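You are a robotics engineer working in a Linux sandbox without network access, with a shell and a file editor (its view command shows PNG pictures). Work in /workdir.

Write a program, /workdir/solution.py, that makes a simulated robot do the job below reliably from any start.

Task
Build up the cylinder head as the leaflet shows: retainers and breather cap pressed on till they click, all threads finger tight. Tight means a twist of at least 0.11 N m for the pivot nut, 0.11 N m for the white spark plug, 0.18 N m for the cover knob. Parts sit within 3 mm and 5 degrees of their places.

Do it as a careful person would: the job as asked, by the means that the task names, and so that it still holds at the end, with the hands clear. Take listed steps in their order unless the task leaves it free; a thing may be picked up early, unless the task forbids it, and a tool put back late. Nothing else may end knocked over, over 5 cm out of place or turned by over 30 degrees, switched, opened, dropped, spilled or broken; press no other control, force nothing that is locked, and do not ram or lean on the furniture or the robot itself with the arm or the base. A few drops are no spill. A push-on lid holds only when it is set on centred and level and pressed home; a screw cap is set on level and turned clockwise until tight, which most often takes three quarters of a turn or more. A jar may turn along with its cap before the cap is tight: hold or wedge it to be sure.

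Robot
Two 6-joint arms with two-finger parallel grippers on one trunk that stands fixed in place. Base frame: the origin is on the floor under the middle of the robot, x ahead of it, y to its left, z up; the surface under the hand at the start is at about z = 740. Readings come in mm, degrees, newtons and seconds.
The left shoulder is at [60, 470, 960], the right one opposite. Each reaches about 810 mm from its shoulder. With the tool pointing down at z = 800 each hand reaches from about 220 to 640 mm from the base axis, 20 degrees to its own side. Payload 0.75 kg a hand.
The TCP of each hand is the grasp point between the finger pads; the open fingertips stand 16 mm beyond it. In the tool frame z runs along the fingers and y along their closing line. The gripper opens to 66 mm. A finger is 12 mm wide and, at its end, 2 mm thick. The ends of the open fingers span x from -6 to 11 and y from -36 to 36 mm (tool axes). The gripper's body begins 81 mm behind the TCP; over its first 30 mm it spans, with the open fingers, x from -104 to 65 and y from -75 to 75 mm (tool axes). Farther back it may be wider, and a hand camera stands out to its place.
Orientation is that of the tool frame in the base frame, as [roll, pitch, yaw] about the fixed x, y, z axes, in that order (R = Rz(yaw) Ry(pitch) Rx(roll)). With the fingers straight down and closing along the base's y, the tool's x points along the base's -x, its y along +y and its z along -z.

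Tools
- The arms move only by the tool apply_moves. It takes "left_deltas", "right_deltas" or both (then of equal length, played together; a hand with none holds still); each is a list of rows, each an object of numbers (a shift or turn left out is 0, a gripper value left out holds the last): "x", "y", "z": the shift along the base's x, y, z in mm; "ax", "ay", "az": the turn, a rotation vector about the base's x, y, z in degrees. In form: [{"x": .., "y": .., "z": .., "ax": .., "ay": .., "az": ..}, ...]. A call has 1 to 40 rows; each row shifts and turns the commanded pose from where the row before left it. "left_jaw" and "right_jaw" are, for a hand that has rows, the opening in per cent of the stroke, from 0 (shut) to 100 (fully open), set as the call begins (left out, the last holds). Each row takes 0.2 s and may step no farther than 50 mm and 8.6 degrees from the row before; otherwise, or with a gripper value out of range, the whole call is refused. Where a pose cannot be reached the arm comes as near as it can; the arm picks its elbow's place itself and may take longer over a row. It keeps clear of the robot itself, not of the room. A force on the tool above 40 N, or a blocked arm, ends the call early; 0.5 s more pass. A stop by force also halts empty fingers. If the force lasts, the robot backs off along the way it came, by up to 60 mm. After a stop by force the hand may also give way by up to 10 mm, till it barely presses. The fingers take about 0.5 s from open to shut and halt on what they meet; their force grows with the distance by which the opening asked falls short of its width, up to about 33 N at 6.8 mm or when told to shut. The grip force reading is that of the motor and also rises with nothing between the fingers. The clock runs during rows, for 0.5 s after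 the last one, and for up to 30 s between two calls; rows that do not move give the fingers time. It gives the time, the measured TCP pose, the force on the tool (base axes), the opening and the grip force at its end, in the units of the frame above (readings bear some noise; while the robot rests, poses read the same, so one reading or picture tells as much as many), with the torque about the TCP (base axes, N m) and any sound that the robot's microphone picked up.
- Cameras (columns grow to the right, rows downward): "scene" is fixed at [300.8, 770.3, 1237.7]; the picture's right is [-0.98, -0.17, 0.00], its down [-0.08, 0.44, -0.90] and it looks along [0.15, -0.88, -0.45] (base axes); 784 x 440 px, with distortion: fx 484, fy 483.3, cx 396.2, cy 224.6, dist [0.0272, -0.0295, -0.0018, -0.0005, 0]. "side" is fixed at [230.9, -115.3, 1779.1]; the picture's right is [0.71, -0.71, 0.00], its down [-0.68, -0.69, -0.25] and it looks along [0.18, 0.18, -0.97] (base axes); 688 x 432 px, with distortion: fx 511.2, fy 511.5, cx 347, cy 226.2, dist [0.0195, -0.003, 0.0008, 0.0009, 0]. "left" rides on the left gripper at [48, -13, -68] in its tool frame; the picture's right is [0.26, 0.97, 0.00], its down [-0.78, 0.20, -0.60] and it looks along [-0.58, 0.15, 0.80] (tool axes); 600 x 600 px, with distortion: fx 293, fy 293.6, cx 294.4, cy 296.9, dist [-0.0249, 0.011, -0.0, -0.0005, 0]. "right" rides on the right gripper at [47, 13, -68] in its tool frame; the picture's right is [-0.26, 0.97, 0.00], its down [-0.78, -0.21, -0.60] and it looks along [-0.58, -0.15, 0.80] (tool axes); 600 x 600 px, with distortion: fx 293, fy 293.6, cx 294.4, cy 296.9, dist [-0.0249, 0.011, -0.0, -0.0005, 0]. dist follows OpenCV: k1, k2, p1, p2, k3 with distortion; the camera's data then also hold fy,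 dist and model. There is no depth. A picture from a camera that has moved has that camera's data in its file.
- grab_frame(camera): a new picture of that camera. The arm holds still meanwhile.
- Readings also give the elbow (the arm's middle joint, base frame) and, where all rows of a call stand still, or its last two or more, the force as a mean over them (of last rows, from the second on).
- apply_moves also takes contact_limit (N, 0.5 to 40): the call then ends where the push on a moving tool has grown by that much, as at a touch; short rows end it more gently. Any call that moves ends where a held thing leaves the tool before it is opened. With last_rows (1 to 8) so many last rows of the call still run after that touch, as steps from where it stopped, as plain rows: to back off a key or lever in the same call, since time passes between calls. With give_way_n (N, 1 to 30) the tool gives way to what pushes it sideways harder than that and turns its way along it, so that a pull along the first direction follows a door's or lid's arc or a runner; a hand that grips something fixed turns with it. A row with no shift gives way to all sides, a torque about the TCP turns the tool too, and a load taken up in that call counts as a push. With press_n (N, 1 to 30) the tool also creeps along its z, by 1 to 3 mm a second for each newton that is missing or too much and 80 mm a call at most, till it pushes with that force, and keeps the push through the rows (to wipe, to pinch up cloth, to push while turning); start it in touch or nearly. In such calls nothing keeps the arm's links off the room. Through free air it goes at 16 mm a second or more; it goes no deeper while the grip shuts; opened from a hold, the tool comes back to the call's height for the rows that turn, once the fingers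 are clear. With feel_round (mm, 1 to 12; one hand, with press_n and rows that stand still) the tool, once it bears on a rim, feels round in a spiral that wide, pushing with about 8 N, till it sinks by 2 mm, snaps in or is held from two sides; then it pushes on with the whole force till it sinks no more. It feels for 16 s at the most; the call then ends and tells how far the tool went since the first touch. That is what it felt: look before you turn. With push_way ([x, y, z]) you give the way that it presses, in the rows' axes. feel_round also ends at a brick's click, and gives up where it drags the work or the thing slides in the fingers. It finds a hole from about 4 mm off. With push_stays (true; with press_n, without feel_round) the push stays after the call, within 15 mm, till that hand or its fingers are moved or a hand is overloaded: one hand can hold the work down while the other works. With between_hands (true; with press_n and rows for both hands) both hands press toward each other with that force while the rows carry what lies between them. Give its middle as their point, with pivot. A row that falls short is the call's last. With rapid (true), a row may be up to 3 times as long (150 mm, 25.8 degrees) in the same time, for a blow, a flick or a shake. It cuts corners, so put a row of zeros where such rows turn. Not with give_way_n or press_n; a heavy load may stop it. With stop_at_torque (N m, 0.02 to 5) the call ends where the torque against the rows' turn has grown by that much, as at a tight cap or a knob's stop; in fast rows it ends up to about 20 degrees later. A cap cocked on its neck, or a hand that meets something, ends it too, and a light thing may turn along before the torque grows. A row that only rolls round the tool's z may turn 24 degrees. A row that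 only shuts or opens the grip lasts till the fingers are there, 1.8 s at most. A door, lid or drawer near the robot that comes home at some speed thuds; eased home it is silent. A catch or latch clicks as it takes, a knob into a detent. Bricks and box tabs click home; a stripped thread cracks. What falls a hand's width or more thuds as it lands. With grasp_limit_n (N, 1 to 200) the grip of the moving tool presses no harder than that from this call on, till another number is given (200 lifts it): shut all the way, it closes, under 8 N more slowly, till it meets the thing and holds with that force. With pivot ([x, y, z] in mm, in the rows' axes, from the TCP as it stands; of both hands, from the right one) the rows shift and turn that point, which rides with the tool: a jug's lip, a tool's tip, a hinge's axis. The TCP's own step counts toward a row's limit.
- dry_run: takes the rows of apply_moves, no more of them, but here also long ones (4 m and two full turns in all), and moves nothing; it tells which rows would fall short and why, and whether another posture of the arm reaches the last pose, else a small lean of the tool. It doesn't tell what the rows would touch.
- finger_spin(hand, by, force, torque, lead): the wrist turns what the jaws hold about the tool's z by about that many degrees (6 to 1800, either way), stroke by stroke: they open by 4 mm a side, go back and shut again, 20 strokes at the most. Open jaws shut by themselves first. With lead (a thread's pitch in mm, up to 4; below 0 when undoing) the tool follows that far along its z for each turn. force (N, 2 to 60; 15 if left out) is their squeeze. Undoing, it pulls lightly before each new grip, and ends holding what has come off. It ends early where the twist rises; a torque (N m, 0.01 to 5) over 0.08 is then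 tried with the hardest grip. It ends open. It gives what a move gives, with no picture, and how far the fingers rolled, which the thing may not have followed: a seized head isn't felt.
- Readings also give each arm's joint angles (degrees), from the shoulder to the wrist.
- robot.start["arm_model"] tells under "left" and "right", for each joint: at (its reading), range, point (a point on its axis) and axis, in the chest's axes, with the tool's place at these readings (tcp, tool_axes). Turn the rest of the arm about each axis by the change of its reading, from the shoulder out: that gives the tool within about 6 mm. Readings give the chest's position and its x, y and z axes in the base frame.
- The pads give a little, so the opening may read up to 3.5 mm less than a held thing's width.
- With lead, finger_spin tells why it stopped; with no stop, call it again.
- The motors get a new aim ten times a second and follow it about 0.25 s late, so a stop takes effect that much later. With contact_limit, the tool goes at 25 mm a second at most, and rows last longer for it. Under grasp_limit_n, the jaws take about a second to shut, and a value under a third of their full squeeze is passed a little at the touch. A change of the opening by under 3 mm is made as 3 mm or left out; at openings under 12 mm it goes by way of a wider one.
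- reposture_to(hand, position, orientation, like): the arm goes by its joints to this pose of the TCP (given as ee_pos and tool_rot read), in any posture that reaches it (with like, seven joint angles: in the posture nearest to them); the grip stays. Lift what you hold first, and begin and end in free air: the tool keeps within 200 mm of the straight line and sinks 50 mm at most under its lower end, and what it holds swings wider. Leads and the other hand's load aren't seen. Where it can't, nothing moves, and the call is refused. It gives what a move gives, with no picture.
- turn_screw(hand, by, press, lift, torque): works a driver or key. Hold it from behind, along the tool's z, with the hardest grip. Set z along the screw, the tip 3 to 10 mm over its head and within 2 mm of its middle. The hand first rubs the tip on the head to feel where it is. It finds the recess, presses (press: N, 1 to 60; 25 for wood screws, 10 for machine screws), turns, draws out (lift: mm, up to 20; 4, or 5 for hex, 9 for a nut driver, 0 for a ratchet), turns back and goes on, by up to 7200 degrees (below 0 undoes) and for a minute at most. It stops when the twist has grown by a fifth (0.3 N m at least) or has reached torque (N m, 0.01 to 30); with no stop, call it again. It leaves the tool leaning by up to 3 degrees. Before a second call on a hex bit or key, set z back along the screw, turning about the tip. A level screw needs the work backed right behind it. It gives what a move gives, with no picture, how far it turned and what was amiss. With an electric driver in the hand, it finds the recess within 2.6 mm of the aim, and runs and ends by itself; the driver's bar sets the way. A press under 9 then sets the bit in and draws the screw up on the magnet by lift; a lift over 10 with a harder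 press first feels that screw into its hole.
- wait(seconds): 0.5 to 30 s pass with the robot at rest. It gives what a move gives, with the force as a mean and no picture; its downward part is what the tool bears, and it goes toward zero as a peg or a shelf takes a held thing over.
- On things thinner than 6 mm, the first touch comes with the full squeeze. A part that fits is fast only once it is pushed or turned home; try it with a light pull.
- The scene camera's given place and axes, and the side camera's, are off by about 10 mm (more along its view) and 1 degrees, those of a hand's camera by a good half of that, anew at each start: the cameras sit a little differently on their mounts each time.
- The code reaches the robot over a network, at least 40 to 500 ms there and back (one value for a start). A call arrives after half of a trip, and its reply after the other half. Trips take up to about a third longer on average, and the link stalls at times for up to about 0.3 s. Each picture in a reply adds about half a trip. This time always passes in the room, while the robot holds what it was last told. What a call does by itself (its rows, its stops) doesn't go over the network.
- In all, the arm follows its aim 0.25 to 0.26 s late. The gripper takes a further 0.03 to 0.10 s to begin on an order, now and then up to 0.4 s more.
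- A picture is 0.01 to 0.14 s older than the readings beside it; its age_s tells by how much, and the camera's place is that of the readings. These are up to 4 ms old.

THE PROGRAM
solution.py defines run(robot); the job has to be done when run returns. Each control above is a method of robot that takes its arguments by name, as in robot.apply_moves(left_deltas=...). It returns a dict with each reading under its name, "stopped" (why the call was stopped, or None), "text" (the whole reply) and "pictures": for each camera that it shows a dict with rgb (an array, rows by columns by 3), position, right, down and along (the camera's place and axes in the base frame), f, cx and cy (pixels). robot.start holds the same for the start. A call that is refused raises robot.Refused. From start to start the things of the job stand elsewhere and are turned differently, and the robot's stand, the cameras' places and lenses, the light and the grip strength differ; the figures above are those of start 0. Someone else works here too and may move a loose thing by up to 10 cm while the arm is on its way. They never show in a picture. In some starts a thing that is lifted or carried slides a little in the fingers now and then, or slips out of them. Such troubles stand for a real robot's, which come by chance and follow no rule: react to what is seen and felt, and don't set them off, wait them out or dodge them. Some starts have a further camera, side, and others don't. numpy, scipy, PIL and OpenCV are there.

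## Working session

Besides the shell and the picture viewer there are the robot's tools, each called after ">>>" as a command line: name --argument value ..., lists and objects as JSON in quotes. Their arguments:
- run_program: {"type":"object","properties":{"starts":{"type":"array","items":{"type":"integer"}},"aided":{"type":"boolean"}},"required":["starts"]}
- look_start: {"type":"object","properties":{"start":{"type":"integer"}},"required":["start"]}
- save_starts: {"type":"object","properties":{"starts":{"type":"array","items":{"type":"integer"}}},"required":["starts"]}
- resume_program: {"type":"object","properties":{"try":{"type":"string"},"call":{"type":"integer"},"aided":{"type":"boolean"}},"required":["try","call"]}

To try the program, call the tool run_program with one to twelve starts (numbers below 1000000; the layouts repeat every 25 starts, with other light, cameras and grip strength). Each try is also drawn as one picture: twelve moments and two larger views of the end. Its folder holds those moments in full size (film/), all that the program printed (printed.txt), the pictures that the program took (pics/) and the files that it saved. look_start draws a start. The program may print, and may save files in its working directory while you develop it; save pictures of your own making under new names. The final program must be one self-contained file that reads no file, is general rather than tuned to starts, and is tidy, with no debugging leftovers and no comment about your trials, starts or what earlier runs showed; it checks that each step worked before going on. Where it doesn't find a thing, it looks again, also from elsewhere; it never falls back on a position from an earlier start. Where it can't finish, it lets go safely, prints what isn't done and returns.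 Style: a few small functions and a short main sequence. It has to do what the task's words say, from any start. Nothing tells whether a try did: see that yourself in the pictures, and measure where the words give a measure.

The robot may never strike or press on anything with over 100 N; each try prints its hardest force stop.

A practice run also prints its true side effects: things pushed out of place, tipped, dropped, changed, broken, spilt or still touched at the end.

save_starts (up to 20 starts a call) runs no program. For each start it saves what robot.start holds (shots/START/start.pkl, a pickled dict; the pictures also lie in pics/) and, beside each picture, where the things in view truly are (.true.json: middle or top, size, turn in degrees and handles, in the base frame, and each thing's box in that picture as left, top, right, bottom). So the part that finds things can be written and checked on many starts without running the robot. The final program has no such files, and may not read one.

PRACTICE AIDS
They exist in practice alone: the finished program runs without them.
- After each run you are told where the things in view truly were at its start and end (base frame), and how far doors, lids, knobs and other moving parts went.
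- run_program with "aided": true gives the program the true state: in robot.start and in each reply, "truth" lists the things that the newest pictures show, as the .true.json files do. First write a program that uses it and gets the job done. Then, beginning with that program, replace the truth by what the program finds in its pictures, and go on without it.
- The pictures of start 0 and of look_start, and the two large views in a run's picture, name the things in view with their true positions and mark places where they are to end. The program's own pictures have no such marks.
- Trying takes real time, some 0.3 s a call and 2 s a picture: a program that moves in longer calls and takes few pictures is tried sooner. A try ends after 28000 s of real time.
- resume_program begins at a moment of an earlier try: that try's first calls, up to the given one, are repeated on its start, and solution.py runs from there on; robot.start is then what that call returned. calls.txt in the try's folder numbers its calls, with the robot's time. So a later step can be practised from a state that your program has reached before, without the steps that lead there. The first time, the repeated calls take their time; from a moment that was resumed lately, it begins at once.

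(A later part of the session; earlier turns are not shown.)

```bash
cd /workdir && cat src/parts.py && sed -n 1,140p src/find.py
```

```text
from kin import *

# ---------------------------------------------------------------- the parts
# A part's frame has its origin in the middle of its underside.

UPRIGHT, FLIPPED, LYING, ON_EDGE = (turn(degrees * X) for degrees in (0, 180, 90, -90))
Grip = namedtuple("Grip", "frame width fee")


@dataclass(eq=False)
class Kind:
    name: str
    pieces: list            # corners and colour of each convex piece
    rims: list
    rests: list             # the ways it may come to lie
    grips: list
    clear: float            # heights over its place: clear of all on the head,
    ledge: float            # caught, being off centre,
    loose: float = 0        # and resting loosely
    drop: float = 3.3       # how far from that rest it may seem, and yet be in
    lean: float = 54        # of the hand, at the most, when it goes in
    topple: float = 0       # tilt from which it falls back to rest
    turns: int = 24         # how often in a full turn it looks the same
    twins: tuple = ()       # axes of the half turns after which it looks nearly the same
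    reversible: bool = False
    coiled: bool = False    # only its outline tells its pose
    weight: float = 0       # height of its centre of mass over its middle
    click: tuple = None     # height of its top and the fingers' gap, for pressing it on
    thread: tuple = None    # pitch, and height and width of where the fingers turn it

    def __post_init__(self):
        solids, self.tints = [corners for corners, _ in self.pieces], np.array([tint for _, tint in self.pieces])
        low, high = np.vstack(solids).min(0), np.vstack(solids).max(0)
        self.middle, self.size, self.breadth = (low + high) / 2, norm(high - low), min(high - low)
        self.shape = Shape(solids, self.rims, step=1 + (self.size > 120))
        self.shape.rows[:, 12] *= not self.coiled
        self.sketch = Shape(solids, self.rims, step=min(self.size, 2.5 * self.breadth + 15) / 12)
        corners = self.shape.corners[ConvexHull(self.shape.corners).vertices]
        self.hull = np.vstack([self.sketch.skin[:, :3], corners[::1 + (self.turns > 6)]])
        self.long, self.slender = X if self.turns < 3 else Z, self.turns > 2 and self.size > 60

    def alike(self, frame):
        """The poses that can't be told from this one."""
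        ends = [frame, frame @ about(self.middle, 180 * X)][:1 + self.reversible]
        return np.array([end @ pose(rotation=turn(360 * k / self.turns * Z)) for end in ends for k in range(self.turns)])

    def nearest(self, frame, other):
        """Of the poses that can't be told from this one, that which is turned most like the other."""
        frame = min(self.alike(frame), key=lambda like: norm((like - other)[:3, :3]))
        return frame @ pose(rotation=turn(turn_vector(inv(frame) @ other) * Z * (self.turns > 6)))

    def lowest(self, frame):
        return apply(frame, self.hull)[:, 2].min()


def hexagon(across, bottom, top):
    return post(across / 3 ** 0.5, bottom, top, sides=6)


def lathe(*profile):
    return np.vstack([ring(radius, z) for radius, z in profile])


def bore(radius, top):
    return [ring(radius, top), ring(radius, 0)[::-1]]


def grips(middle, width, headings=(0,), roll=0, fee=0):
    """The fingers close along the y of a grip's frame."""
    return [Grip(pose(middle, turn(roll * X) @ turn(heading * Z)), width, fee) for heading in headings]


SPRING = Kind("valve spring", [(lathe((8.5, 0), (9.5, 1), (9.5, 20), (8.5, 21)), BLUE)], bore(7.5, 21), [UPRIGHT, LYING],
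              grips((0, 0, 15), 19) + grips((0, 0, 10.5), 21, roll=90, fee=12), clear=35, ledge=32, drop=7, topple=24, reversible=True, coiled=True)
RETAINER = Kind("spring retainer", [(post(10.2, 0, 6.7), BLACK)], bore(4.1, 6.7), [UPRIGHT, LYING],
                grips((0, 0, 6.3), 20), clear=13, ledge=9.7, loose=1, drop=8, topple=44, reversible=True, click=(7.5, 12.5))
ROD = Kind("push rod", [(lathe((1, 0), (2.6, 0.8), (3.5, 2.5), (3.5, 91.5), (2.6, 93.2), (1, 94)), STEEL)], [], [LYING],
           grips((0, 0, 85), 6.5), clear=61, ledge=57.5, drop=5, lean=72, reversible=True)
ROCKER = Kind("rocker arm", [(prism(np.vstack([ring(5.4, 0, (-21.8, 0)), ring(7.7, 0, (23.5, 0))]), 10), STEEL),
                             (prism(np.vstack([ring(8.5, 0), ring(5, 0, (-12, 0), 4), ring(5, 0, (12, 0), 4)]), 10), STEEL),
                             (lathe((5.5, 10), (4.1, 12.2), (1.5, 13.3)) + 24 * X, STEEL)],
              [ring(4.5, 10), ring(5.2, 0)[::-1], ring(5.6, 10, (24, 0)), ring(5.1, 0, (24, 0))[::-1]], [UPRIGHT, LYING, ON_EDGE],
              grips((2, 0, 6.5), 16.4, (0, 180)) + grips((4, 0, 5), 10, (0, 180), roll=90)
              + grips((-19, 0, 6), 11.4, (0, 180), fee=8) + grips((21, 0, 6), 15.2, (0, 180), fee=8), clear=23, ledge=19.8, topple=46, turns=1, twins=(X, Y, Z))
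NUT = Kind("pivot nut", [(hexagon(13.6, 1.2, 12.6), YELLOW), (post(8.3, 0, 1.2), YELLOW)], bore(4.3, 12.6), [UPRIGHT, FLIPPED, LYING],
           grips((0, 0, 8.5), 13.5) + grips((0, 0, 7), 15.7, (30,), fee=8), clear=13, ledge=9.8, loose=8, topple=22, turns=6,
           twins=(X,), thread=(1.25, 9.6, 13.5))
PLUG = Kind("spark plug", [(post(6.7, 1, 17.5), STEEL), (post(9.2, 17.5, 25.4), STEEL), (hexagon(20.9, 25.4, 35.3), STEEL),
                           (lathe((5.9, 35.3), (5.7, 65), (4.3, 68.5)), WHITE), (post(3.1, 68.5, 76.2), STEEL)], [], [turn(95 * X)],
            grips((0, 0, 44), 11.5, (0, 15, 30, 45)) + grips((0, 0, 60), 11, (0, 15, 30, 45), fee=6) + grips((0, 0, 10), 13.2, (0, 15, 30, 45), fee=6),
            clear=20, ledge=16.6, loose=3.6, lean=100, turns=6, weight=-10, thread=(1.25, 31, 21))
GASKET = Kind("gasket", [(piece, CORK) for piece in band(plate((98, 94), 18, 0), plate((80, 76), 9, 0), 4)], [], [UPRIGHT],
              [grip for x, y, heading in ((44.5, 0, 90), (44.5, 25, 90), (44.5, -25, 90), (40.5, 38.5, -45), (40.5, -38.5, 45), (27, 42.5, 0), (27, -42.5, 0))
               for grip in grips((x, y, 3.5), 9, (heading, heading + 180), fee=abs(y) / 5)], clear=58, ledge=5, turns=2)
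COVER = Kind("rocker cover", [(prism(plate((87, 82.2), 11.7, 3), 53.5), RED), (prism(plate((98, 94), 17.6, 0), 3), RED),
                              (prism(plate((65, 35.5), 8.5, 53.5, (6.5, 0)), 65), RED)],
             [ring(3.2, 65), ring(4.6, 65, (28, 0))], [UPRIGHT], grips((0, 0, 60.5), 35, (0, 180)), clear=54, ledge=2.5, turns=1, twins=(Z,))
KNOB = Kind("cover knob", [(post(13.3, 65, 76), BLACK), (post(6, 59.5, 65), STEEL), (post(2.6, 0, 59.5), STEEL)], [], [turn(82 * X)],
            grips((0, 0, 69.5), 26) + grips((0, 0, 48), 5.2, fee=6), clear=60, ledge=57, loose=6, lean=100, weight=12, thread=(1.0, 70, 26))
CAP = Kind("breather cap", [(lathe((8.8, 9.3), (8.8, 21.3), (6.6, 24)), YELLOW), (lathe((3.3, 0), (4.2, 1.5), (4.2, 9.3)), STEEL)], [],
           [LYING], grips((0, 0, 16), 17.5) + grips((0, 0, 12), 24, roll=90, fee=12), clear=12, ledge=9.3, loose=0.8, drop=7.8, lean=100, weight=4, click=(24, 0))


@dataclass(eq=False)
class Part:
    kind: Kind
    goal: np.ndarray
    pose: np.ndarray = None     # None while it isn't known
    last_seen: np.ndarray = None
    holder: np.ndarray = None   # its pose in the holder, if it comes in one
    perched: bool = False       # in a holder or on the head, not lying on the ground
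    sure: bool = False          # more than one view has told how it lies
    placed: bool = False
    snug: bool = False          # the torque stopped its last turn
    done: bool = False
    fixture: bool = False
    awkward: bool = False       # it lay out of easy reach

    def solids(self):
        return [] if self.pose is None or self.fixture else moved(self.kind.shape.solids, self.pose)

    def bodies(self):
        return [] if self.pose is None or self.fixture else [apply(self.pose, corners) for corners in self.kind.shape.bodies]

    def middle(self):
        return apply(self.pose, self.kind.middle)

    def seat(self):
        return lifted(self.goal, self.kind.loose)

    def click_in(self):
        self.pose, self.perched, self.placed, self.done = self.goal, True, True, True

    def lose(self):
        self.last_seen = self.last_seen if self.pose is None else self.middle()
        self.pose, self.perched, self.sure, self.placed, self.snug = None, False, False, False, False


def parts_list():
    """In the leaflet's order."""
    pairs = [(SPRING, -4, 96), (RETAINER, -4, 118.5), (ROD, 42, 38), (ROCKER, 18, 128.5), (NUT, 18, 138.6)]
    singles = [(PLUG, -54.2, 81.4), (GASKET, 18, 98), (COVER, 18, 102), (KNOB, 18, 110), (CAP, 46, 157.7)]
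    parts = [Part(kind, pose((x, y, z))) for kind, x, z in pairs for y in SIDES]
    for part, y in zip((part for part in parts if part.kind is ROD), (150, 200)):
        part.pose = part.holder = pose((80.3, y, 0))
        part.perched = True
    return parts + [Part(kind, pose((x, 0, z))) for kind, x, z in singles]
from parts import *

# ---------------------------------------------------------------- finding things

BOARD_COLOUR = np.float32([0.5, 0.72, 0.637])
SHEET = pose((0, 0, -BOARD_THICK), np.c_[-Y, (0.5, 0, 0.866), (-0.866, 0, 0.5)])
SHEET_REDS = np.vstack([ring(9, 0, (-36, 66), 8), ring(8, 0, (83, 147), 8), ring(16, 0, (121, 55), 12)])
SHEET_EDGES = Shape([prism(plate((420, 300), 0, -2, (0, 152)), 0)], [plate((69, 67), 0, 0, (121, 48))], step=4)
STAND = np.vstack([apply(SHEET, SHEET_EDGES.corners), plate((1, 440), 0, -BOARD_THICK, (190, 0))])


def depth_map(picture, solids):
    """For each pixel its ray, and how deep in the picture that meets one of the solids."""
    height, width = picture.rgb.shape[:2]
    grid = np.float32(np.mgrid[1.5:width:4, 1.5:height:4].T)
    matrix = np.vstack([np.c_[np.diag(picture.focal), picture.centre], Z])
    flat = cv2.undistortPoints(grid.reshape(-1, 1, 2), matrix, picture.dist)[:, 0]
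    rays = np.c_[flat, np.ones(len(flat))] @ picture.pose[:3, :3].T
    depth = np.min([entry(solid, picture.pose[:3, 3], rays) for solid in solids] + [np.full(len(rays), 3000)], 0)
    return (cv2.resize(np.float32(a).reshape(*grid.shape[:2], -1), (width, height)) for a in (rays, depth))


def ground(picture, rays):
    """Masks of the pixels that should show bare board and bare table."""
    eye = picture.pose[:3, 3]
    reach = [(eye[2] - z) / np.maximum(-rays[..., 2], 1e-3) for z in (0, -BOARD_THICK)]
    top, low = ((np.abs(eye[:2] + rays[..., :2] * t[..., None] - BOARD_MIDDLE) - np.divide(BOARD_SIZE, 2)).max(2) for t in reach)
    free = cv2.erode(np.uint8(picture.depth > reach[0] - 1), np.ones((3, 3))) > 0
    return free & (top < -1), free & (top > 1) & (low > 1) & (low < 170) & (picture.depth < reach[1] + 5)


def log_colour(picture, board):
    """Colour in logarithms, balanced on the board's green, or on the grey of the room where that isn't in view."""
    rgb = cv2.GaussianBlur(np.float32(picture.rgb), (0, 0), 1) + 4
    green = rgb[..., 1] > 1.2 * rgb[..., 0]
    grey = 1.4 * np.percentile(rgb[~green][::7], 70, axis=0)
    green &= rgb[..., 1] / grey[1] > np.maximum(rgb[..., 2] / grey[2], 0.15)
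    green &= board if (green & board).sum() > 500 else green
    return np.log(rgb / (np.median(rgb[green], 0) / BOARD_COLOUR if green.sum() > 500 else grey))


def study(picture, solids):
    """Note, for each pixel, how far off the known things are and how much it looks like each of the parts' colours."""
    rays, picture.depth = depth_map(picture, solids + picture.hands)
    board, table = ground(picture, rays)
    colour = log_colour(picture, board)
    red, blue = colour[..., 0] - colour[..., 1], colour[..., 2] - colour[..., 1]
    odd = colour - board[..., None] * np.log(BOARD_COLOUR)
    off_hue = np.hypot(odd[..., 0] - odd[..., 1], odd[..., 2] - odd[..., 1])
    bare, light = board | table, 0
    for blur, spread in ((75, 1.0), (37, 0.3), (25, 0.15)):
        weight = np.float32(bare * np.exp(-(off_hue / 0.12) ** 2 - ((odd[..., 1] - light) / spread) ** 2))
        total, count = (cv2.blur(cv2.blur(a, (blur, blur)), (blur, blur)) for a in (weight * odd[..., 1], weight))
        light = (total + 0.01 * light) / (count + 0.01)
    shade = colour[..., 1] - light
    glare = board & (unit(rays)[..., 2] < -0.93) & (np.hypot(red, blue) < 0.17) & (shade < 0.25)
    maps = [cv2.dilate((blue - 0.17) / 0.1, np.ones((3, 3))), np.minimum((-blue - 0.3) / 0.12, (0.27 - red) / 0.07),
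            np.min([(red - 0.19) / 0.06, (0.45 - red) / 0.06, (-blue - 0.18) / 0.08], 0), (red - 0.42) / 0.2,
            np.where(glare & (shade > -0.75), 0.4, bare * np.minimum((-shade - 0.65) / 0.25, (0.28 - np.abs(red - 0.03)) / 0.08)),
            bare * np.minimum((shade - np.where(board, -0.2, 0.03)) / 0.1, (0.22 - np.hypot(red, blue)) / 0.08)]
    unusual = np.maximum(off_hue / 0.12, np.abs(odd[..., 1] - light) / 0.17) - 1
    maps.append(bare * np.maximum(np.minimum(unusual, -np.max(maps[YELLOW:BLACK], 0)), -0.6))
    picture.tints = np.clip(maps, -1, 1).astype(np.float16)
    picture.tints[:WHITE, picture.rgb.min(2) > 235] = 0


def hide(picture, solids):
    """Take what these solids cover out of a studied picture."""
    _, depth = depth_map(picture, solids)
    covered = cv2.dilate(np.uint8(depth < picture.depth), np.ones((3, 3))) > 0
    picture.depth = np.minimum(picture.depth, depth)
    picture.tints[:, covered] = np.minimum(picture.tints[:, covered], 0)


def spot(picture, points):
    """Pixels of points in the camera's frame, their rows and columns, and whether nothing known hides them."""
    uv = picture.pixels(points)
    u, v = (np.clip(np.rint(uv[..., k]).astype(int), 0, picture.rgb.shape[1 - k] - 1) for k in (0, 1))
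    inside = (np.abs(uv[..., 0] - u) < 1) & (np.abs(uv[..., 1] - v) < 1) & (points[..., 2] > 15)
    return uv, v, u, inside & (points[..., 2] < picture.depth[v, u] + 4)


def find_leaflet(pictures):
    """The pose of the leaflet's foot, from its red drawings; None where they don't show."""
    frames = np.array([pose((x, y, 0), turn(yaw * Z)) for x in range(140, 271, 10) for y in range(-200, 201, 10) for yaw in range(-18, 19, 3)])
    score = 0
    for picture in pictures:
        _, v, u, seen = spot(picture, apply_each(inv(picture.pose) @ frames @ SHEET, SHEET_REDS))
        score = score + (seen * np.float32(picture.tints[RED, v, u])).mean(1)

    def place(x):
        return frames[score.argmax()] @ nudge((8 * x[0], 8 * x[1], 0, 0, 0, 3 * x[2]))

    x, _, _ = fit([(p, SHEET_EDGES) for p in pictures], lambda x: [inv(p.pose) @ place(x) @ SHEET for p in pictures], np.zeros(3), (14, 8, 4))
    return place(x) if score.max() > 0.4 else None


def resting(kind, places, turns):
    """Poses with the part's middle over each place, set down on what is there, and by how much each would rock."""
    frames = np.tile(np.eye(4), (len(places), 1, 1))
    frames[:, :3, :3] = turns
    frames[:, :3, 3] = np.c_[places, np.zeros(len(places))] - turns @ kind.middle
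    points = apply_each(frames, kind.hull)
    gap = points[..., 2] - floor_height(points)
    frames[:, 2, 3] -= gap.min(1)
    gap -= gap.min(1, keepdims=True)
    lever = points[..., :2] - apply_each(frames, kind.middle + [kind.weight * Z])[..., :2]
    rock = np.max([np.where(lever @ way[:2] > -1, gap, 99).min(1) for way in ring(1, 0, sides=6)], 0)
    return frames, rock


def settled(kind, frame):
    """The pose into which a part falls from this one, on flat ground."""
    up = frame[2, :3]
    ups = [like[:3, :3] @ rest[2] * (1.4 if rest is kind.rests[0] else 1) for like in kind.alike(np.eye(4)) for rest in kind.rests]
    near = max(ups, key=lambda other: other @ up)
    rotation = frame[:3, :3] @ turn(unit(np.cross(near, up)) * angle(near, up))
    return resting(kind, apply(frame, kind.middle)[None, :2], rotation[None])[0][0]


def likeness(picture, kind, frames, blur):
    """For each pose the evidence in a picture, from -1 to 1, and how much of the part would show."""
    views, skin, rows = inv(picture.pose) @ frames, kind.sketch.skin, kind.sketch.rows
    eyes = inv(views)[:, :3, 3]

    def facing(points, normals):
        return eyes @ normals.T - (points * normals).sum(1)

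    def mean(values, weights):
        return np.bincount(n, values * weights, len(frames)) / (np.bincount(n, weights, len(frames)) + 1e-9)

    area = facing(skin[:, :3], skin[:, 3:6])
    n, k = np.nonzero(area > 0)
    _, v, u, seen = spot(picture, apply_each(views, skin[:, :3])[n, k])
    colour, shown = (mean(seen * a, area[n, k]) for a in (picture.tints[kind.tints[skin[k, 6].astype(int)], v, u], 1))
    f1, f2 = (facing(rows[:, :3], rows[:, i:i + 3]) > 0 for i in (6, 9))
    n, k = np.nonzero((f1 != f2) | (f1 & (rows[:, 12] != Shape.SMOOTH)))
    points, ways = np.einsum("nij,nkj->kni", views[n, :3, :3], rows[k, :6].reshape(-1, 2, 3))
    uv, _, _, seen = spot(picture, points + views[n, :3, 3])
    miss = picture.misfit(uv, picture.pixels(points + ways + views[n, :3, 3]) - uv)
```

```bash
cd /workdir && sed -n 140,438p src/find.py
```

```text
    miss = picture.misfit(uv, picture.pixels(points + ways + views[n, :3, 3]) - uv)
    scale = 1.5 + blur * picture.focal[0] / views[n, 2, 3].clip(30)
    return (colour + mean(seen * (1 - 2 * np.minimum(miss / scale, 1)), rows[k, 13])) / 2, shown


def evidence(pictures, kind, frames, blur):
    """Mean likeness over the pictures, in which the nearer count more."""
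    total, weight = np.zeros(len(frames)), 0.4
    for picture in pictures:
        near = 150 / np.maximum(norm(frames[:, :3, 3] - picture.pose[:3, 3], axis=1), 120)
        like, shown = likeness(picture, kind, frames, blur)
        total, weight = total + near * like, weight + near * shown
    return total / weight


def sightings(pictures, kind, middle, reach):
    """Places round a middle where, seen from above, the colours lie as the part's would; best first."""
    grid = np.dstack(np.meshgrid(*[np.arange(m - r, m + r + 1, 2.0) for m, r in zip(middle, reach)], indexing="ij"))
    points = np.dstack([grid, floor_height(grid) + min(kind.breadth / 2.5, 30)])
    total, count = 0, 0.4
    for picture in pictures:
        _, v, u, seen = spot(picture, apply(inv(picture.pose), points))
        total, count = total + seen * np.float32(picture.tints[:, v, u]), count + seen
    votes, skin, half, score = np.float32(total / count), kind.shape.skin, int(kind.size / 4) + 1, -1
    for yaw in range(0, 360, 15):
        cells = np.rint((skin[:, :3] - kind.middle) @ (turn(yaw * Z) @ kind.rests[0])[:2].T / 2).astype(int) + half
        stamps = np.zeros((len(votes), 2 * half + 1, 2 * half + 1), np.float32)
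        stamps[kind.tints[skin[:, 6].astype(int)], cells[:, 0], cells[:, 1]] = 1
        score = np.maximum(score, sum(cv2.filter2D(votes[k], -1, stamps[k] / stamps.sum(), borderType=cv2.BORDER_CONSTANT) for k in set(kind.tints)))
    peaks = (score >= cv2.dilate(score, np.ones((9, 9)))) & (score > 0.03)
    found = []
    for place in grid[peaks][np.argsort(-score[peaks])]:
        if all(norm(place - other) > kind.size / 6 + 10 for other in found):
            found.append(place)
    return found


def best_views(pictures, point, count=3):
    def worth(picture):
        points = apply(inv(picture.pose), point + ring(12, 3, sides=8))
        return spot(picture, points)[3].mean() / norm(points[0])

    return [picture for picture in sorted(pictures, key=worth, reverse=True)[:count] if worth(picture) > 0]


def climb(pictures, kind, places, turns, blurs, keep):
    """Random hill climbing from each of these poses, of which fewer go on at each stage."""
    rng, propped = np.random.default_rng(0), 25 if kind.size > 45 else 7
    for blur, count in zip(blurs, keep):
        tries = max(5, 200 // len(places))
        kin = np.repeat(np.arange(len(places)), tries)
        shake = blur * rng.normal(size=(len(kin), 5)) * rng.choice((0, 0.3, 1), (len(kin), 5))
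        shake[::tries] = 0
        places, turns = places[kin] + 0.7 * shake[:, :2], Rotation.from_rotvec(shake[:, 2:] * 3 / kind.size) * turns[kin]
        frames, rock = resting(kind, places, turns.as_matrix())
        usual = np.abs(frames[:, 2, 2] - kind.rests[0][2, 2]) < 0.4
        score = evidence(pictures, kind, frames, blur) - np.minimum(rock / (propped + 10 * blur), 3 / propped) + 0.04 * usual
        best = score.reshape(-1, tries).argmax(1) + np.arange(0, len(kin), tries)
        best = best[np.argsort(-score[best])[:count]]
        places, turns = places[best], turns[best]
    return score[best[0]], frames[best[0]]


def match(pictures, kind, place):
    """The evidence for the part lying about there, and its likeliest pose."""
    pictures = best_views(pictures, np.r_[place, floor_height(place) + 5])
    leans = (0, 0.35, -0.35) if np.ptp(floor_height(place + ring(kind.size / 2, 0)[:, :2])) else (0,)
    turns = Rotation.from_matrix([turn(yaw * Z) @ turn(np.degrees(lean) * np.cross(Z, rest @ kind.long) + 0) @ rest
                                  for rest in kind.rests for lean in leans for yaw in range(0, 360, 20)])
    places = np.tile(place, (len(turns), 1))
    score, frame = climb(pictures, kind, places, turns, np.geomspace(2 + kind.size / 25, 1, 6), (40, 24, 12, 6, 3, 1))
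    return compare(pictures, kind, frame) if score > -0.1 else (score, frame)


def compare(pictures, kind, frame):
    """The likeliest of a pose and those that look much like it: end for end, or rolled over."""
    if kind in (COVER, GASKET):
        changes = [turn(yaw * Z) for yaw in range(0, 360, 90)]
    else:
        rolls = range(0, 360, 90) if kind.turns < 3 else range(0, 360 // kind.turns, 20)
        changes = [turn(flip * Y) @ turn(roll * kind.long) for flip in (0, 180) for roll in rolls]
    shifts = np.outer(np.array([0, -1, 1]) * min(kind.size / 6, 10), frame[:3, :3] @ kind.long)
    places = np.repeat(apply(frame, kind.middle) + shifts, len(changes), 0)[:, :2]
    turns = Rotation.from_matrix(np.tile(frame[:3, :3] @ changes, (len(shifts), 1, 1)))
    return climb(pictures, kind, places, turns, (2.5, 2, 1.4, 1, 0.6), (12, 6, 3, 2, 1))


def filled(picture):
    """A picture that shows only the springs, as solid blots."""
    colour, blots = log_colour(picture, False), np.zeros_like(picture.rgb)
    blue = cv2.morphologyEx(np.uint8(colour[..., 2] - colour[..., 1] > 0.2), cv2.MORPH_OPEN, np.ones((2, 2)))
    for outline in cv2.findContours(cv2.morphologyEx(blue, cv2.MORPH_CLOSE, np.ones((9, 9))), cv2.RETR_EXTERNAL, cv2.CHAIN_APPROX_SIMPLE)[0]:
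        cv2.fillConvexPoly(blots, cv2.convexHull(outline), (200, 200, 200))
    return picture.repainted(blots)


def refit(kind, frame, pictures, spread, axes=None, wide=False):
    """A pose near `frame` fitted to the pictures' edges, and the share of them that were found.

    How large the part seems tells little of how far off it is, so its scale is left free.
    """
    middle = pose(kind.middle)
    axes = pose(apply(frame, kind.middle)) if axes is None else axes
    views, x = [(filled(picture) if kind.coiled else picture, kind.shape) for picture in pictures], np.zeros(7)

    def at(x):
        return axes @ nudge(x[:6] * spread) @ inv(axes) @ frame

    def place(x):
        scaled = at(x) @ middle @ pose(rotation=np.eye(3) * (1 + x[6] * min(0.05, 1.5 / kind.size))) @ inv(middle)
        return [inv(picture.pose) @ scaled for picture in pictures]

    if wide:
        x = search(views, place, x, np.geomspace(25, 3, 9))
    x, _, share = fit(views, place, x, (8, 5, 3, 2))
    return kind.nearest(at(x), frame), share


def track(kind, frame, pictures, spread, leeway, usual=0.75, axes=None):
    """Like refit; but where less than the usual share is found, the part may have shifted by the leeway. Tells whether it has."""
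    near = refit(kind, frame, pictures, spread, axes)
    far = refit(kind, frame, pictures, leeway, axes, wide=True) if near[1] < usual - 0.1 else near
    return (*far, True) if far[1] > max(near[1] + 0.1 / len(pictures), 0.5) else (*near, False)


def polish(kind, frame, pictures):
    """Like refit, for a resting part; one that stands on flat ground is set dead level."""
    axis = frame[:3, 2]
    up = Z if kind is ROCKER else Z * np.sign(axis[2])
    level = angle(axis, up) < 14 and (kind is GASKET or not np.ptp(floor_height(apply(frame, kind.hull))))
    if level:
        frame = about(apply(frame, kind.middle), unit(np.cross(axis, up)) * angle(axis, up)) @ frame
    for _ in range(2):
        frame = resting(kind, apply(frame, kind.middle)[None, :2], frame[None, :3, :3])[0][0]
        frame, share = refit(kind, frame, pictures, (2, 2, 0.1, 0.05, 0.05, 8) if level else (2, 2, 0.3, 3, 3, 5))
    if kind.turns > 6 and not level:
        frame = frame @ pose(rotation=turn(bearing(frame[2, :2]) * Z))
    return frame, share


def decide(kind, frame, pictures):
    """The best of a pose and its twins, each polished; one that lies as such parts do has a head start."""
    def worth(frame):
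        usual = min(abs(frame[2, 2] - rest[2, 2]) for rest in kind.rests) < 0.5
        support = np.concatenate([picture.support(kind.shape, inv(picture.pose) @ frame) for picture in pictures] + [[0]])
        return support.mean() + evidence(pictures, kind, frame[None], 0.6)[0] + 0.11 * usual

    centre = kind.shape.skin[:, :3].mean(0)
    fits = [polish(kind, frame @ about(centre, 180 * axis), pictures) for axis in (0 * X, *kind.twins)]
    return max(fits, key=lambda found: worth(found[0]))


def overlap(a, b):
    """Whether two (kind, pose) take up the same room."""
    return any((depth_outside(moved(k1.shape.solids, f1), apply(f2, k2.sketch.skin[:, :3])) < 2).mean() > 0.25
               for (k1, f1), (k2, f2) in ((a, b), (b, a)))


def allot(leads, wanted):
    """Of the (evidence, kind, pose) leads those that fit together best, at most as many of each kind as are wanted."""
    if not leads:
        return []
    rows = [[lead[1] is kind for lead in leads] for kind in wanted]
    clashes = [np.isin(np.arange(len(leads)), pair) for pair in itertools.combinations(range(len(leads)), 2)
               if overlap(leads[pair[0]][1:], leads[pair[1]][1:])]
    limits = LinearConstraint(np.array(rows + clashes, float), 0, [*wanted.values()] + [1] * len(clashes))
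    worth = [score * kind.size ** 0.25 for score, kind, _ in leads]
    chosen = milp(-np.array(worth), constraints=limits, integrality=1, bounds=(0, 1)).x > 0.5
    return sorted(itertools.compress(leads, chosen), key=lambda lead: -lead[0])


class Scene:
    """What stands where, as far as it is known."""

    GROUPS = [COVER], [GASKET], [SPRING, NUT, CAP], [KNOB, PLUG, ROCKER, RETAINER, ROD]
    LOOKALIKES = {NUT: CAP, RETAINER: KNOB}

    def __init__(self, deck):
        self.fixtures, self.parts, self.refuted = fixtures(), parts_list(), []
        self.table, self.tub, self.deck, self.stand = TABLE, TUB, deck, STAND * (1, 1.6, 1) + 170 * X
        self.home, self.leaflet_found = np.eye(4), False    # home: where the board stood at first

    @property
    def furniture(self):
        return [faces(corners) for corners in (self.table, self.tub, self.deck)]

    @property
    def leaflet(self):
        return faces(self.stand)

    def follow(self, motion):
        """The board has made this motion; what touches the table has stayed behind."""
        back = inv(motion)
        self.home, self.refuted = back @ self.home, []
        self.table, self.tub, self.deck, self.stand = (apply(back, corners) for corners in (self.table, self.tub, self.deck, self.stand))
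        for part in self.parts:
            if part.pose is not None and part.kind.lowest(part.pose) < 3 - BOARD_THICK:
                part.pose, part.sure = settled(part.kind, back @ part.pose), False

    def relief(self, *but):
        bodies = [body for part in self.parts if part not in but for body in part.bodies()]
        return Relief([*self.fixtures.bodies, *RIDGES, self.tub, self.deck, self.stand, *bodies])

    def part_solids(self, *but):
        return [solid for part in self.parts if part not in but for solid in part.solids()]

    def screens(self, *but):
        return [*self.fixtures.solids, *map(faces, RIDGES), self.leaflet, *self.part_solids(*but)]

    def obstacles(self, *but):
        return self.screens(*but) + self.furniture

    def screen(self, picture, part):
        """Note in a picture all that may hide this part."""
        picture.blind = moved(picture.hands + self.screens(part), inv(picture.pose))

    def take_in(self, cover):
        """Once the cover is on, the cameras go by it, and what goes into it follows it."""
        self.fixtures, cover.fixture = fixtures(cover.bodies(), [apply(cover.pose, rim) for rim in cover.kind.rims]), True
        for part in self.parts[self.parts.index(cover) + 1:]:
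            part.goal = pose((cover.pose @ inv(cover.goal) @ part.goal)[:3, 3])

    def place_leaflet(self, pictures):
        for picture in pictures:
            picture.blind = moved(picture.hands + self.fixtures.solids, inv(picture.pose))
            study(picture, self.fixtures.solids + self.furniture)
        found = find_leaflet(pictures)
        if found is not None:
            self.stand, self.leaflet_found = apply(found, STAND), True

    def leads(self, kind, pictures, places, least):
        """Evidence, kind and pose for each place at which such a part may lie."""
        for place in places:
            score, frame = match(pictures, kind, place)
            middle = apply(frame, kind.middle)
            if score > 0 and (floor_height(middle) >= 0 or middle[0] > self.table[:, 0].min()):
                frame, share = decide(kind, frame, best_views(pictures, middle))
                doubts = sum(other is kind and norm(middle - where) < 15 for other, where in self.refuted)
                doubts += 2 * (self.leaflet_found and depth_outside([self.leaflet], apply(frame, kind.hull)).min() < -7)
                doubts += 9 * any(overlap((kind, frame), (part.kind, part.pose)) for part in self.parts if part.perched)
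                note("lead", kind, frame, score, share)  # dev
                score = (score + 0.4 * (share - 0.7)) * 0.6 ** doubts
                if score > least:
                    yield score, kind, frame

    def locate(self, parts, pictures, middle=(20, 0), reach=(255, 450), hints=(), least=0.02):
        """Look for these parts in the pictures; one that isn't there is left without a pose."""
        for part in parts:
            part.lose()
        for picture in pictures:
            study(picture, [*self.fixtures.solids, *self.furniture, self.leaflet])
            hide(picture, self.part_solids())
            self.screen(picture, None)
        for group in self.GROUPS:
            wanted, leads = Counter(part.kind for part in parts if part.kind in group), []
            for kind, count in wanted.items():
                places = sightings(pictures, kind, middle, reach)[:2 if hints else 4 + count]
                leads += self.leads(kind, pictures, [*hints, *places], least)
            for score, kind, frame in allot(leads, wanted):
                part = next(part for part in parts if part.kind is kind and part.pose is None)
                part.pose = frame
                part.score = score  # dev
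                for picture in pictures:
                    hide(picture, part.solids())

    def shows(self, part, picture, frame, share):
        """Whether a fit that found this share of the edges is borne out by the picture's colours and clearer edges."""
        study(picture, self.obstacles(part))
        like, shown = likeness(picture, part.kind, frame[None], 1)
        return share + 2 * like[0] / max(shown[0], 0.1) > 0.5

    def refute(self, part):
        """What was taken for this part may be something else."""
        part.lose()
        self.refuted.append((part.kind, part.last_seen))

    def relocate(self, part, pictures, reach, hints=()):
        """Look for a part round where it was last seen, minding that a lookalike may be what lies there."""
        part.lose()
        rivals = {other: other.pose for other in self.parts
                  if other.kind is self.LOOKALIKES.get(part.kind) and not other.perched and not other.sure}
        self.locate([part, *rivals], pictures, part.last_seen[:2], (reach, reach), hints, least=0.12 if floor_height(part.last_seen) >= 0 else 0.07)
        for other, former in rivals.items():
            other.pose = other.pose if part.pose is None and other.pose is not None else former

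    def confirm(self, part, picture):
        """Check in a close picture that the part lies where and how it was believed to."""
        kind, former = part.kind, part.pose
        if part.perched or part.sure:
            sink, rock = (0.3, 1) if part.perched else (0.1, 0.3)
            part.pose, share, _ = track(kind, former, [picture], (1, 1, sink, rock, rock, 3), (5, 5, 12 * sink, 8 * rock, 8 * rock, 15))
            if not self.shows(part, picture, part.pose, share):
                self.refute(part)
        else:
            self.relocate(part, [picture], 20 + kind.size / 2, [part.middle()[:2]])
            part.sure = part.pose is not None and norm(turn_vector(inv(former) @ kind.nearest(part.pose, former))) < 35
            if not part.sure:
                part.lose()
        return part.pose is not None
```

```bash
cd /workdir && cat tools/lv.py tools/ld.py tools/why.py tools/h1.py tools/st.py; cat dev/harness.py | head -120
```

```text
"""lv.py run [from to]: compact log; runs of gauge/near lines are folded"""
import sys,re
a,b=(int(sys.argv[2]),int(sys.argv[3])) if len(sys.argv)>3 else (25,10**9)
buf=[]
def flush():
    if buf:
        l=buf[-1];e=re.search(r'err (\[.*?\])',l);t=re.search(r'tilt (\d+)$',l);p=re.search(r'(miss )?\[.*?\]',l)
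        print(f"{buf[0].split()[0]}-{l.split()[0]} {l.split()[1]} x{len(buf)}{' SLID'*sum('SLID' in x for x in buf)} {l.split()[2]} {p.group(0)} err {e.group(1) if e else ''} tt {t.group(1) if t else ''}");buf.clear()
for l in open(f'/workdir/runs/{sys.argv[1]}/log.txt'):
    l=l.rstrip();w=l.split()
    if not w or not w[0].isdigit(): print(l[:200]);continue
    if not a<=int(w[0])<=b: continue
    if w[1] in('gauge','near'):
        if buf and buf[-1].split()[1]!=w[1]: flush()
        buf.append(l)
    else: flush();print(re.sub(r'\s+',' ',l)[:170])
flush()
"""load(run,call) -> team, offline"""
import sys; sys.path[:0]=['/workdir/tools','/workdir/dev']
from over import *
def state_at(run,call):
    first,H,team=U(open(f'/workdir/runs/{run}/state_{call}.pkl','rb')).load();W.H=H
    if team.scene.parts[12].fixture: team.scene.take_in(team.scene.parts[12])
    return team
"""why.py run:call ...: why the held part can't be put there"""
import sys; sys.path[:0]=['/workdir/tools']
from ld import *
import plan as PL
for a in sys.argv[1:]:
    run,c=a.split(':');run='028_start'+run if len(run)<5 else run
    cs=sorted(int(f.split('_')[-1][:-4]) for f in glob.glob(f'/workdir/runs/{run}/state_*.pkl'));c=max(k for k in cs if k<=int(c))
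    t=state_at(run,c);arm=t.active;part=arm.held;ends=arm.ends
    if ends.poses is None: print(a,'no ends saved');continue
    R=arm.scene.relief(part);T=ends.poses@inv(arm.hold);tilt=angle(T[:,:3,2],-Z);q=arm.joints(T);hi=arm.joints(lifted(T,ends.lift))
    st=strain(arm,T,ends.lift,ends.lean);print(a,c,part.kind.name,'final',ends.final,'n',len(T),'finite strain',np.isfinite(st).sum(),'gap',arm.gap)
    k=np.argsort(np.where(np.isfinite(st),st,1e3+np.maximum(LIMITS[:,0]-np.minimum(q,hi),np.maximum(q,hi)-LIMITS[:,1]).max(1)+(tilt-ends.lean).clip(0)))[:3]
    for i in k:
        pts=apply(T[i],finger_points(arm.gap+5));way=away(T[i])
        print('   strain %.0f tilt %.0f'%(st[i],tilt[i]),q[i].round(),hi[i].round(),'touch %.1f'%R.room(pts),'up',[round(float(R.room(pts+h*way)),1) for h in(6,15,40)],'body %.1f'%R.room(apply(T[i],BODY)),'floor %.1f'%(pts[:,2]-floor_height(pts)).min(), 'onward',np.isfinite(sum(np.roll(strain(arm,T,0),-j) for j in(1,2,3)))[i] if ends.turning else '')
"""h1.py L..: hardship of each part, and the draws chosen"""
import sys; sys.path[:0]=['/workdir/tools']
from p1 import *
for L in map(int,sys.argv[1:]):
    arms,S,H=team_for(L);t0=time.time()
    c={n:hardship(arms,S,p) for n,p in enumerate(S.parts) if p.pose is not None and not p.perched};hard=[n for n in c if c[n]>AWKWARD/2]*(max(c.values())>AWKWARD);t1=time.time()
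    o=f"{L} {H[:2]} "+' '.join(f'{n}:{v:.0f}' for n,v in c.items() if v>25)
    if hard:
        a,sh=best_draw(arms,S,[S.parts[n] for n in hard])
        if a:
            k,t,wd,_=handle(a,S,sh)
            o+=f" -> {a.side[0]} {sh[:2].round()} "+' '.join(f'{n}:{v:.0f}' for n in c if (v:=hardship(arms,S,S.parts[n],sh))>25 or n in hard)+f' hold {k:.0f} q {a.joints(t).round()} skew {abs(90-angle(t[:3,1],sh)):.0f}'
    print(o,f'{t1-t0:.0f}s {time.time()-t1:.0f}s',flush=True)
"""st.py prefix: per start and part: sim seconds / steps / catches / setbacks"""
import sys,re,glob
for d in sorted(glob.glob(f'/workdir/runs/{sys.argv[1]}*'),key=lambda d:int(d.split('start')[-1])):
    R={};cur=None;t0=0;end=''
    for l in open(d+'/log.txt'):
        m=re.match(r'(\d+) (== (\w+)#(\d+).*|END) t=(\d+)',l)
        if m:
            if cur: cur[0]+=int(m[5])-t0
            t0=int(m[5])
            if m[3]: cur=R.setdefault(m[3][:3]+m[4],[0,0,0,0,m[1]]);cur[1]+=1
            else: end=l.strip()[:60]
        elif cur: cur[2]+=' caught ' in l;cur[3]+='SETBACK' in l
    print(d.split('start')[-1],' '.join(f"{k}@{v[4]}:{v[0]}"+(f"c{v[2]}" if v[2] else '')+(f"!{v[3]}" if v[3] else '') for k,v in R.items()),end)
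"""Dev wrapper: runs job.py with logging, state saving and resuming. Config in dev/config.py."""
import sys,pickle,time,os,traceback,io; sys.path[:0]=['/workdir/src','/workdir/dev']
import job
from job import *
from rec import Rec
np.set_printoptions(suppress=True,linewidth=250,precision=1)
NAMES={'valve spring':SPRING,'spring retainer':RETAINER,'push rod':ROD,'rocker arm':ROCKER,'pivot nut':NUT,'white spark plug':PLUG,'cork gasket':GASKET,'rocker cover':COVER,'cover knob':KNOB,'breather cap':CAP}
KINDS={k.name:k for k in NAMES.values()}
class W: first=0;log=None;robot=None;H=None;team=None;t0=time.time();pics={}
def ncalls(): return W.first+sum(e['name']!='note' for e in W.robot.log)
def simtime():
    for e in W.robot.log[::-1]:
        if e['name']!='note' and 'time_s' in e['reply']: return e['reply']['time_s']
    return 0
def say(*a):
    if W.log is None: W.log=open('log.txt','w')
    print(ncalls(),*a,file=W.log,flush=True)
def things(t): return t['things'] if isinstance(t,dict) else (t or [])
def truth():
    for e in W.robot.log[::-1]:
        if e['name']=='grab_frame': return things(e['reply'].get('truth'))
    return things(W.robot.start.get('truth'))
def head():
    for t in truth():
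        if 'head' in t['name'] and 'cyl' in t['name']: W.H=np.r_[t['centre'][:2],750];W.yaw=t['yaw']+90
def work(c): return turn(-getattr(W,'yaw',0)*Z)@(np.array(c)-W.H)
def told(kind,frame):
    if W.H is None or frame is None: return ''
    at=apply(frame,kind.middle);c=[t for t in truth() if NAMES.get(t['name']) is kind]
    if not c: return '|unseen'
    t=min(c,key=lambda t:norm(work(t['centre'])-at));return f"|true {work(t['centre'])} err {at-work(t['centre'])} yaw {(t['yaw']+270)%360-180:.0f} tilt {t['tilt']}"
def show(p): return 'None' if p is None else f"{p[:3,3]} tilt {angle(p[:3,2],Z):.1f} yaw {bearing(p[:,0]):.0f}"
def state(arm):
    r,s=arm.reply,arm.side
    return f"F {r[s+'_force']} T {r[s+'_wrist_torque']} gap {arm.gap} {(r['stopped'] or '')[:90]} {(r.get('heard') or '')[:40]}"
def lean_of(g): return round(np.degrees(np.arctan2(-g.tool[2,0],-g.tool[2,2])))
def short(part): return part.kind.name.split()[-1]
class P(pickle.Pickler):
    def persistent_id(s,o):
        if isinstance(o,Kind): return ('kind',o.name)
        if o is W.robot: return ('robot',)
        if isinstance(o,Shape): return ('fix',)
        if isinstance(o,np.ndarray) and o.size>100000: return ('none',)
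class U(pickle.Unpickler):
    def persistent_load(s,p): return KINDS[p[1]] if p[0]=='kind' else W.robot if p[0]=='robot' else fixtures() if p[0]=='fix' else None
def save(team):
    with open(f'state_{ncalls()}.pkl','wb') as f: P(f).dump((ncalls(),W.H,team))
class Late(BaseException): pass
def hook(tag,*a):
    if tag=='step' and time.time()-W.t0>W.limit: save(a[0]);raise Late
    try: head();hook_(tag,*a)
    except Exception: say('hook error',tag,traceback.format_exc())
def hook_(tag,*a):
    if tag=='lead': pass
    elif tag=='watch': say('  watch',a[0].side,None if a[1] is None else (a[1]@a[0].mount-a[2])[:3,3])
    elif tag in('rocker','straight'): say('  '+tag,f'yaw {a[1]:.1f} {a[2]:.2f}',told(ROCKER,a[0].pose))
    elif tag=='look':
        arm,p,part=a
        W.robot.note(pose=p.pose,seat=arm.cal.seat(),tool=arm.tool,gap=arm.gap,share=p.share,hold=arm.hold if arm.held else None,held=arm.held and arm.held.kind.name,side=arm.side,
                     parts=[(q.kind.name,q.pose) for q in arm.scene.parts if q.pose is not None and q is not arm.held],call=ncalls(),q=arm.q)
        if p.share<.66: say('  weak look',arm.side,p.share)
    elif tag=='step':
        team,part=a;save(team);W.robot.save();say(f'== {short(part)}#{team.scene.parts.index(part)} placed={part.placed} t={simtime():.0f} real={time.time()-W.t0:.0f} cpu={time.process_time():.0f}')
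    elif tag in('survey','search'):
        say(tag)
        for q in a[0].scene.parts if tag=='survey' else a[1:]:
            if not q.perched: say('   ',short(q),show(q.pose),f"{getattr(q,'score',0):.2f}")
    elif tag=='plan':
        part,plan=a;say(' plan',short(part),plan.arm.side,f'cost {plan.cost:.0f} lean {lean_of(plan.grasp)} w {plan.grasp.width} gap {plan.grasp.gap} final {plan.ends.final} tilt {angle((plan.start@plan.grasp.tool)[:3,2],-Z):.0f}')
    elif tag in('confirm','aside'): part=a[0];say(' '+tag,show(part.pose),f"{getattr(part,'score',0):.2f}",told(part.kind,part.pose))
    elif tag=='near': part,share,miss=a;say('  near',f'{share:.2f} miss {miss}',told(part.kind,part.pose))
    elif tag=='gauge':
        arm,share,slid,npic=a;d=inv(arm.grasp)@arm.hold
        W.robot.note(hold=arm.hold,call=ncalls())
        say('  gauge',f'{share:.2f}/{npic}','SLID' if slid else '',show(arm.load),f'dhold {d[:3,3]} {turn_vector(d)} gap {arm.gap}',told(arm.held.kind,arm.load))
    elif tag=='inspect': part,share=a;say(' inspect',f'{share:.2f}',part.placed,show(part.pose),told(part.kind,part.pose))
    elif tag=='setback': say('!! SETBACK',short(a[1]),str(a[2])[:110],state(a[0].active),'' if isinstance(a[2],Setback) else traceback.format_exc())
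    elif tag=='stroke': arm,part,tools=a;say(' stroke',arm.side,15*(len(tools)-1),f'lean {angle(tools[0][:3,2],-Z):.0f}',arm.joints(part.pose@tools[0]),arm.joints(part.pose@tools[-1]))
    elif tag=='tight': say(' tight',show(a[2]),f'{a[3]:.2f}',a[1].done,told(a[1].kind,a[2]))
    else: say('  '+tag,*[f'{apply(x.tool,PAD)} roll {x.q[5]:.1f} '+state(x) if isinstance(x,Arm) else told(x.kind,x.pose) if isinstance(x,Part) else round(x,2) if isinstance(x,float) else x for x in a])
HOOK[0]=hook;job.print=lambda *a:None
def run(robot):
    C=dict(globals());exec(open('/workdir/dev/config.py').read(),C)
    W.robot=robot=Rec(robot);W.limit=60*C.get('LIMIT',70)
    try:
        if C.get('RESUME'):
            W.first,W.H,team=U(open('/workdir/runs/%s/state_%d.pkl'%C['RESUME'],'rb')).load();robot.note(first=W.first)
            r=robot.wait(seconds=.5)
            for a in team.arms: a.read(r)
        else:
            head();team=Team(robot);team.set_out();survey(team)
        W.team=team
        if 'script' in C: return C['script'](team)
        parts=team.scene.parts
        for n,p in enumerate(parts):
            if C.get('ONLY') and n not in C['ONLY']: p.done=True
        if not C.get('RESUME'):
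            with suppress(Setback): make_room(team,[p for p in parts if not p.done])
        build(team)
        save(team);team.stand_clear()
        left=[short(p) for p in parts if not p.done];say(f'END t={simtime():.0f} real={time.time()-W.t0:.0f} not done:',left);print('not done',left)
    except Late: say('LATE');print('late')
    except Exception: say(traceback.format_exc());print(traceback.format_exc()[-600:])
    finally: robot.save()
```

```bash
cd /workdir && nproc && free -g | head -2 && python3 tools/st.py 028 && for s in 133 144 147 148; do grep '==' runs/028_start$s/log.txt | tail -1; done
```

```text
2
               total        used        free      shared  buff/cache   available
Mem:               3           0           3           0           0           3
125 spr0@60:70 spr1@92:158!4 ret2@193:80 ret3@243:103 rod4@308:71c1 rod5@370:71 arm6@421:66 arm7@464:184c4 nut8@620:369 nut9@808:613!2 plu10@1095:214 gas11@1184:182!2 cov12@1287:108c1 kno13@1352:351 cap14@1481:494 
129 spr0@24:68 spr1@49:43 ret2@76:61 ret3@113:1057!15 420 END t=1278 real=2230 not done: ['retainer', 'rod', 'rod'
133 spr0@58:96!1 spr1@119:86!2 ret2@180:72 ret3@235:107!1 rod4@293:113c3 rod5@424:58 arm6@484:112!1 arm7@560:50 nut8@591:380 nut9@783:300c1 plu10@953:149 gas11@1019:269c1!8 cov12@1194:55 kno13@1237:294 cap14@1361:95 1430 END t=2372 real=5755 not done: []
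140 spr0@66:569!15 391 END t=716 real=1621 not done: ['spring', 'spring', 'reta
141 spr0@64:107!2 spr1@117:67c1 ret2@171:75 ret3@210:117 rod4@275:122c6 rod5@387:65 arm6@437:69!1 arm7@483:181!3 nut8@588:546!2 nut9@871:315 plu10@1038:199 gas11@1128:183!6 cov12@1237:168c4!1 kno13@1365:351c2 cap14@1520:202!4 1645 END t=2923 real=6145 not done: []
144 spr0@57:61 spr1@80:37 ret2@109:63 ret3@152:63 rod4@195:51 rod5@237:90 arm6@284:72c1 arm7@346:96!2 nut8@403:225c1 nut9@502:193 plu10@580:147 gas11@641:52 cov12@670:65 kno13@713:248 cap14@814:88 866 END t=1683 real=3855 not done: []
145 spr0@24:70 spr1@53:37 ret2@77:66 ret3@115:134!2 rod4@189:55 rod5@228:77c1 arm6@280:62 arm7@313:58 nut8@347:207 nut9@430:249 plu10@532:281 gas11@647:466!15 880 END t=1811 real=3984 not done: ['gasket', 'cover', 'knob
147 spr0@58:61 spr1@83:37 ret2@109:63 ret3@152:76 rod4@200:58 rod5@249:65 arm6@296:56 arm7@332:80 nut8@371:196 nut9@461:231 plu10@569:148 gas11@633:51 cov12@664:59 kno13@704:255!1 cap14@817:81 862 END t=1649 real=3611 not done: []
148 spr0@24:71 spr1@54:36 ret2@78:73 ret3@122:116c1!2 rod4@189:67c1 rod5@249:55 arm6@292:49 arm7@321:125!1 nut8@385:256 nut9@515:398 plu10@722:219!1 gas11@818:61 cov12@859:80 kno13@915:324!1 cap14@1050:83 1099 END t=2062 real=4634 not done: []
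149 spr0@60:62 spr1@92:78 ret2@146:60 ret3@191:61c1 rod4@247:43 rod5@291:75c3 arm6@378:54 arm7@412:48 nut8@443:235!2 nut9@562:234!1 plu10@676:124 gas11@747:395!15 1014 END t=1593 real=3706 not done: ['gasket', 'cover', 'kno
1418 == cap#14 placed=True t=2348 real=5728 cpu=409
851 == cap#14 placed=True t=1654 real=3813 cpu=252
850 == cap#14 placed=True t=1622 real=3579 cpu=259
1088 == cap#14 placed=True t=2037 real=4600 cpu=280
```

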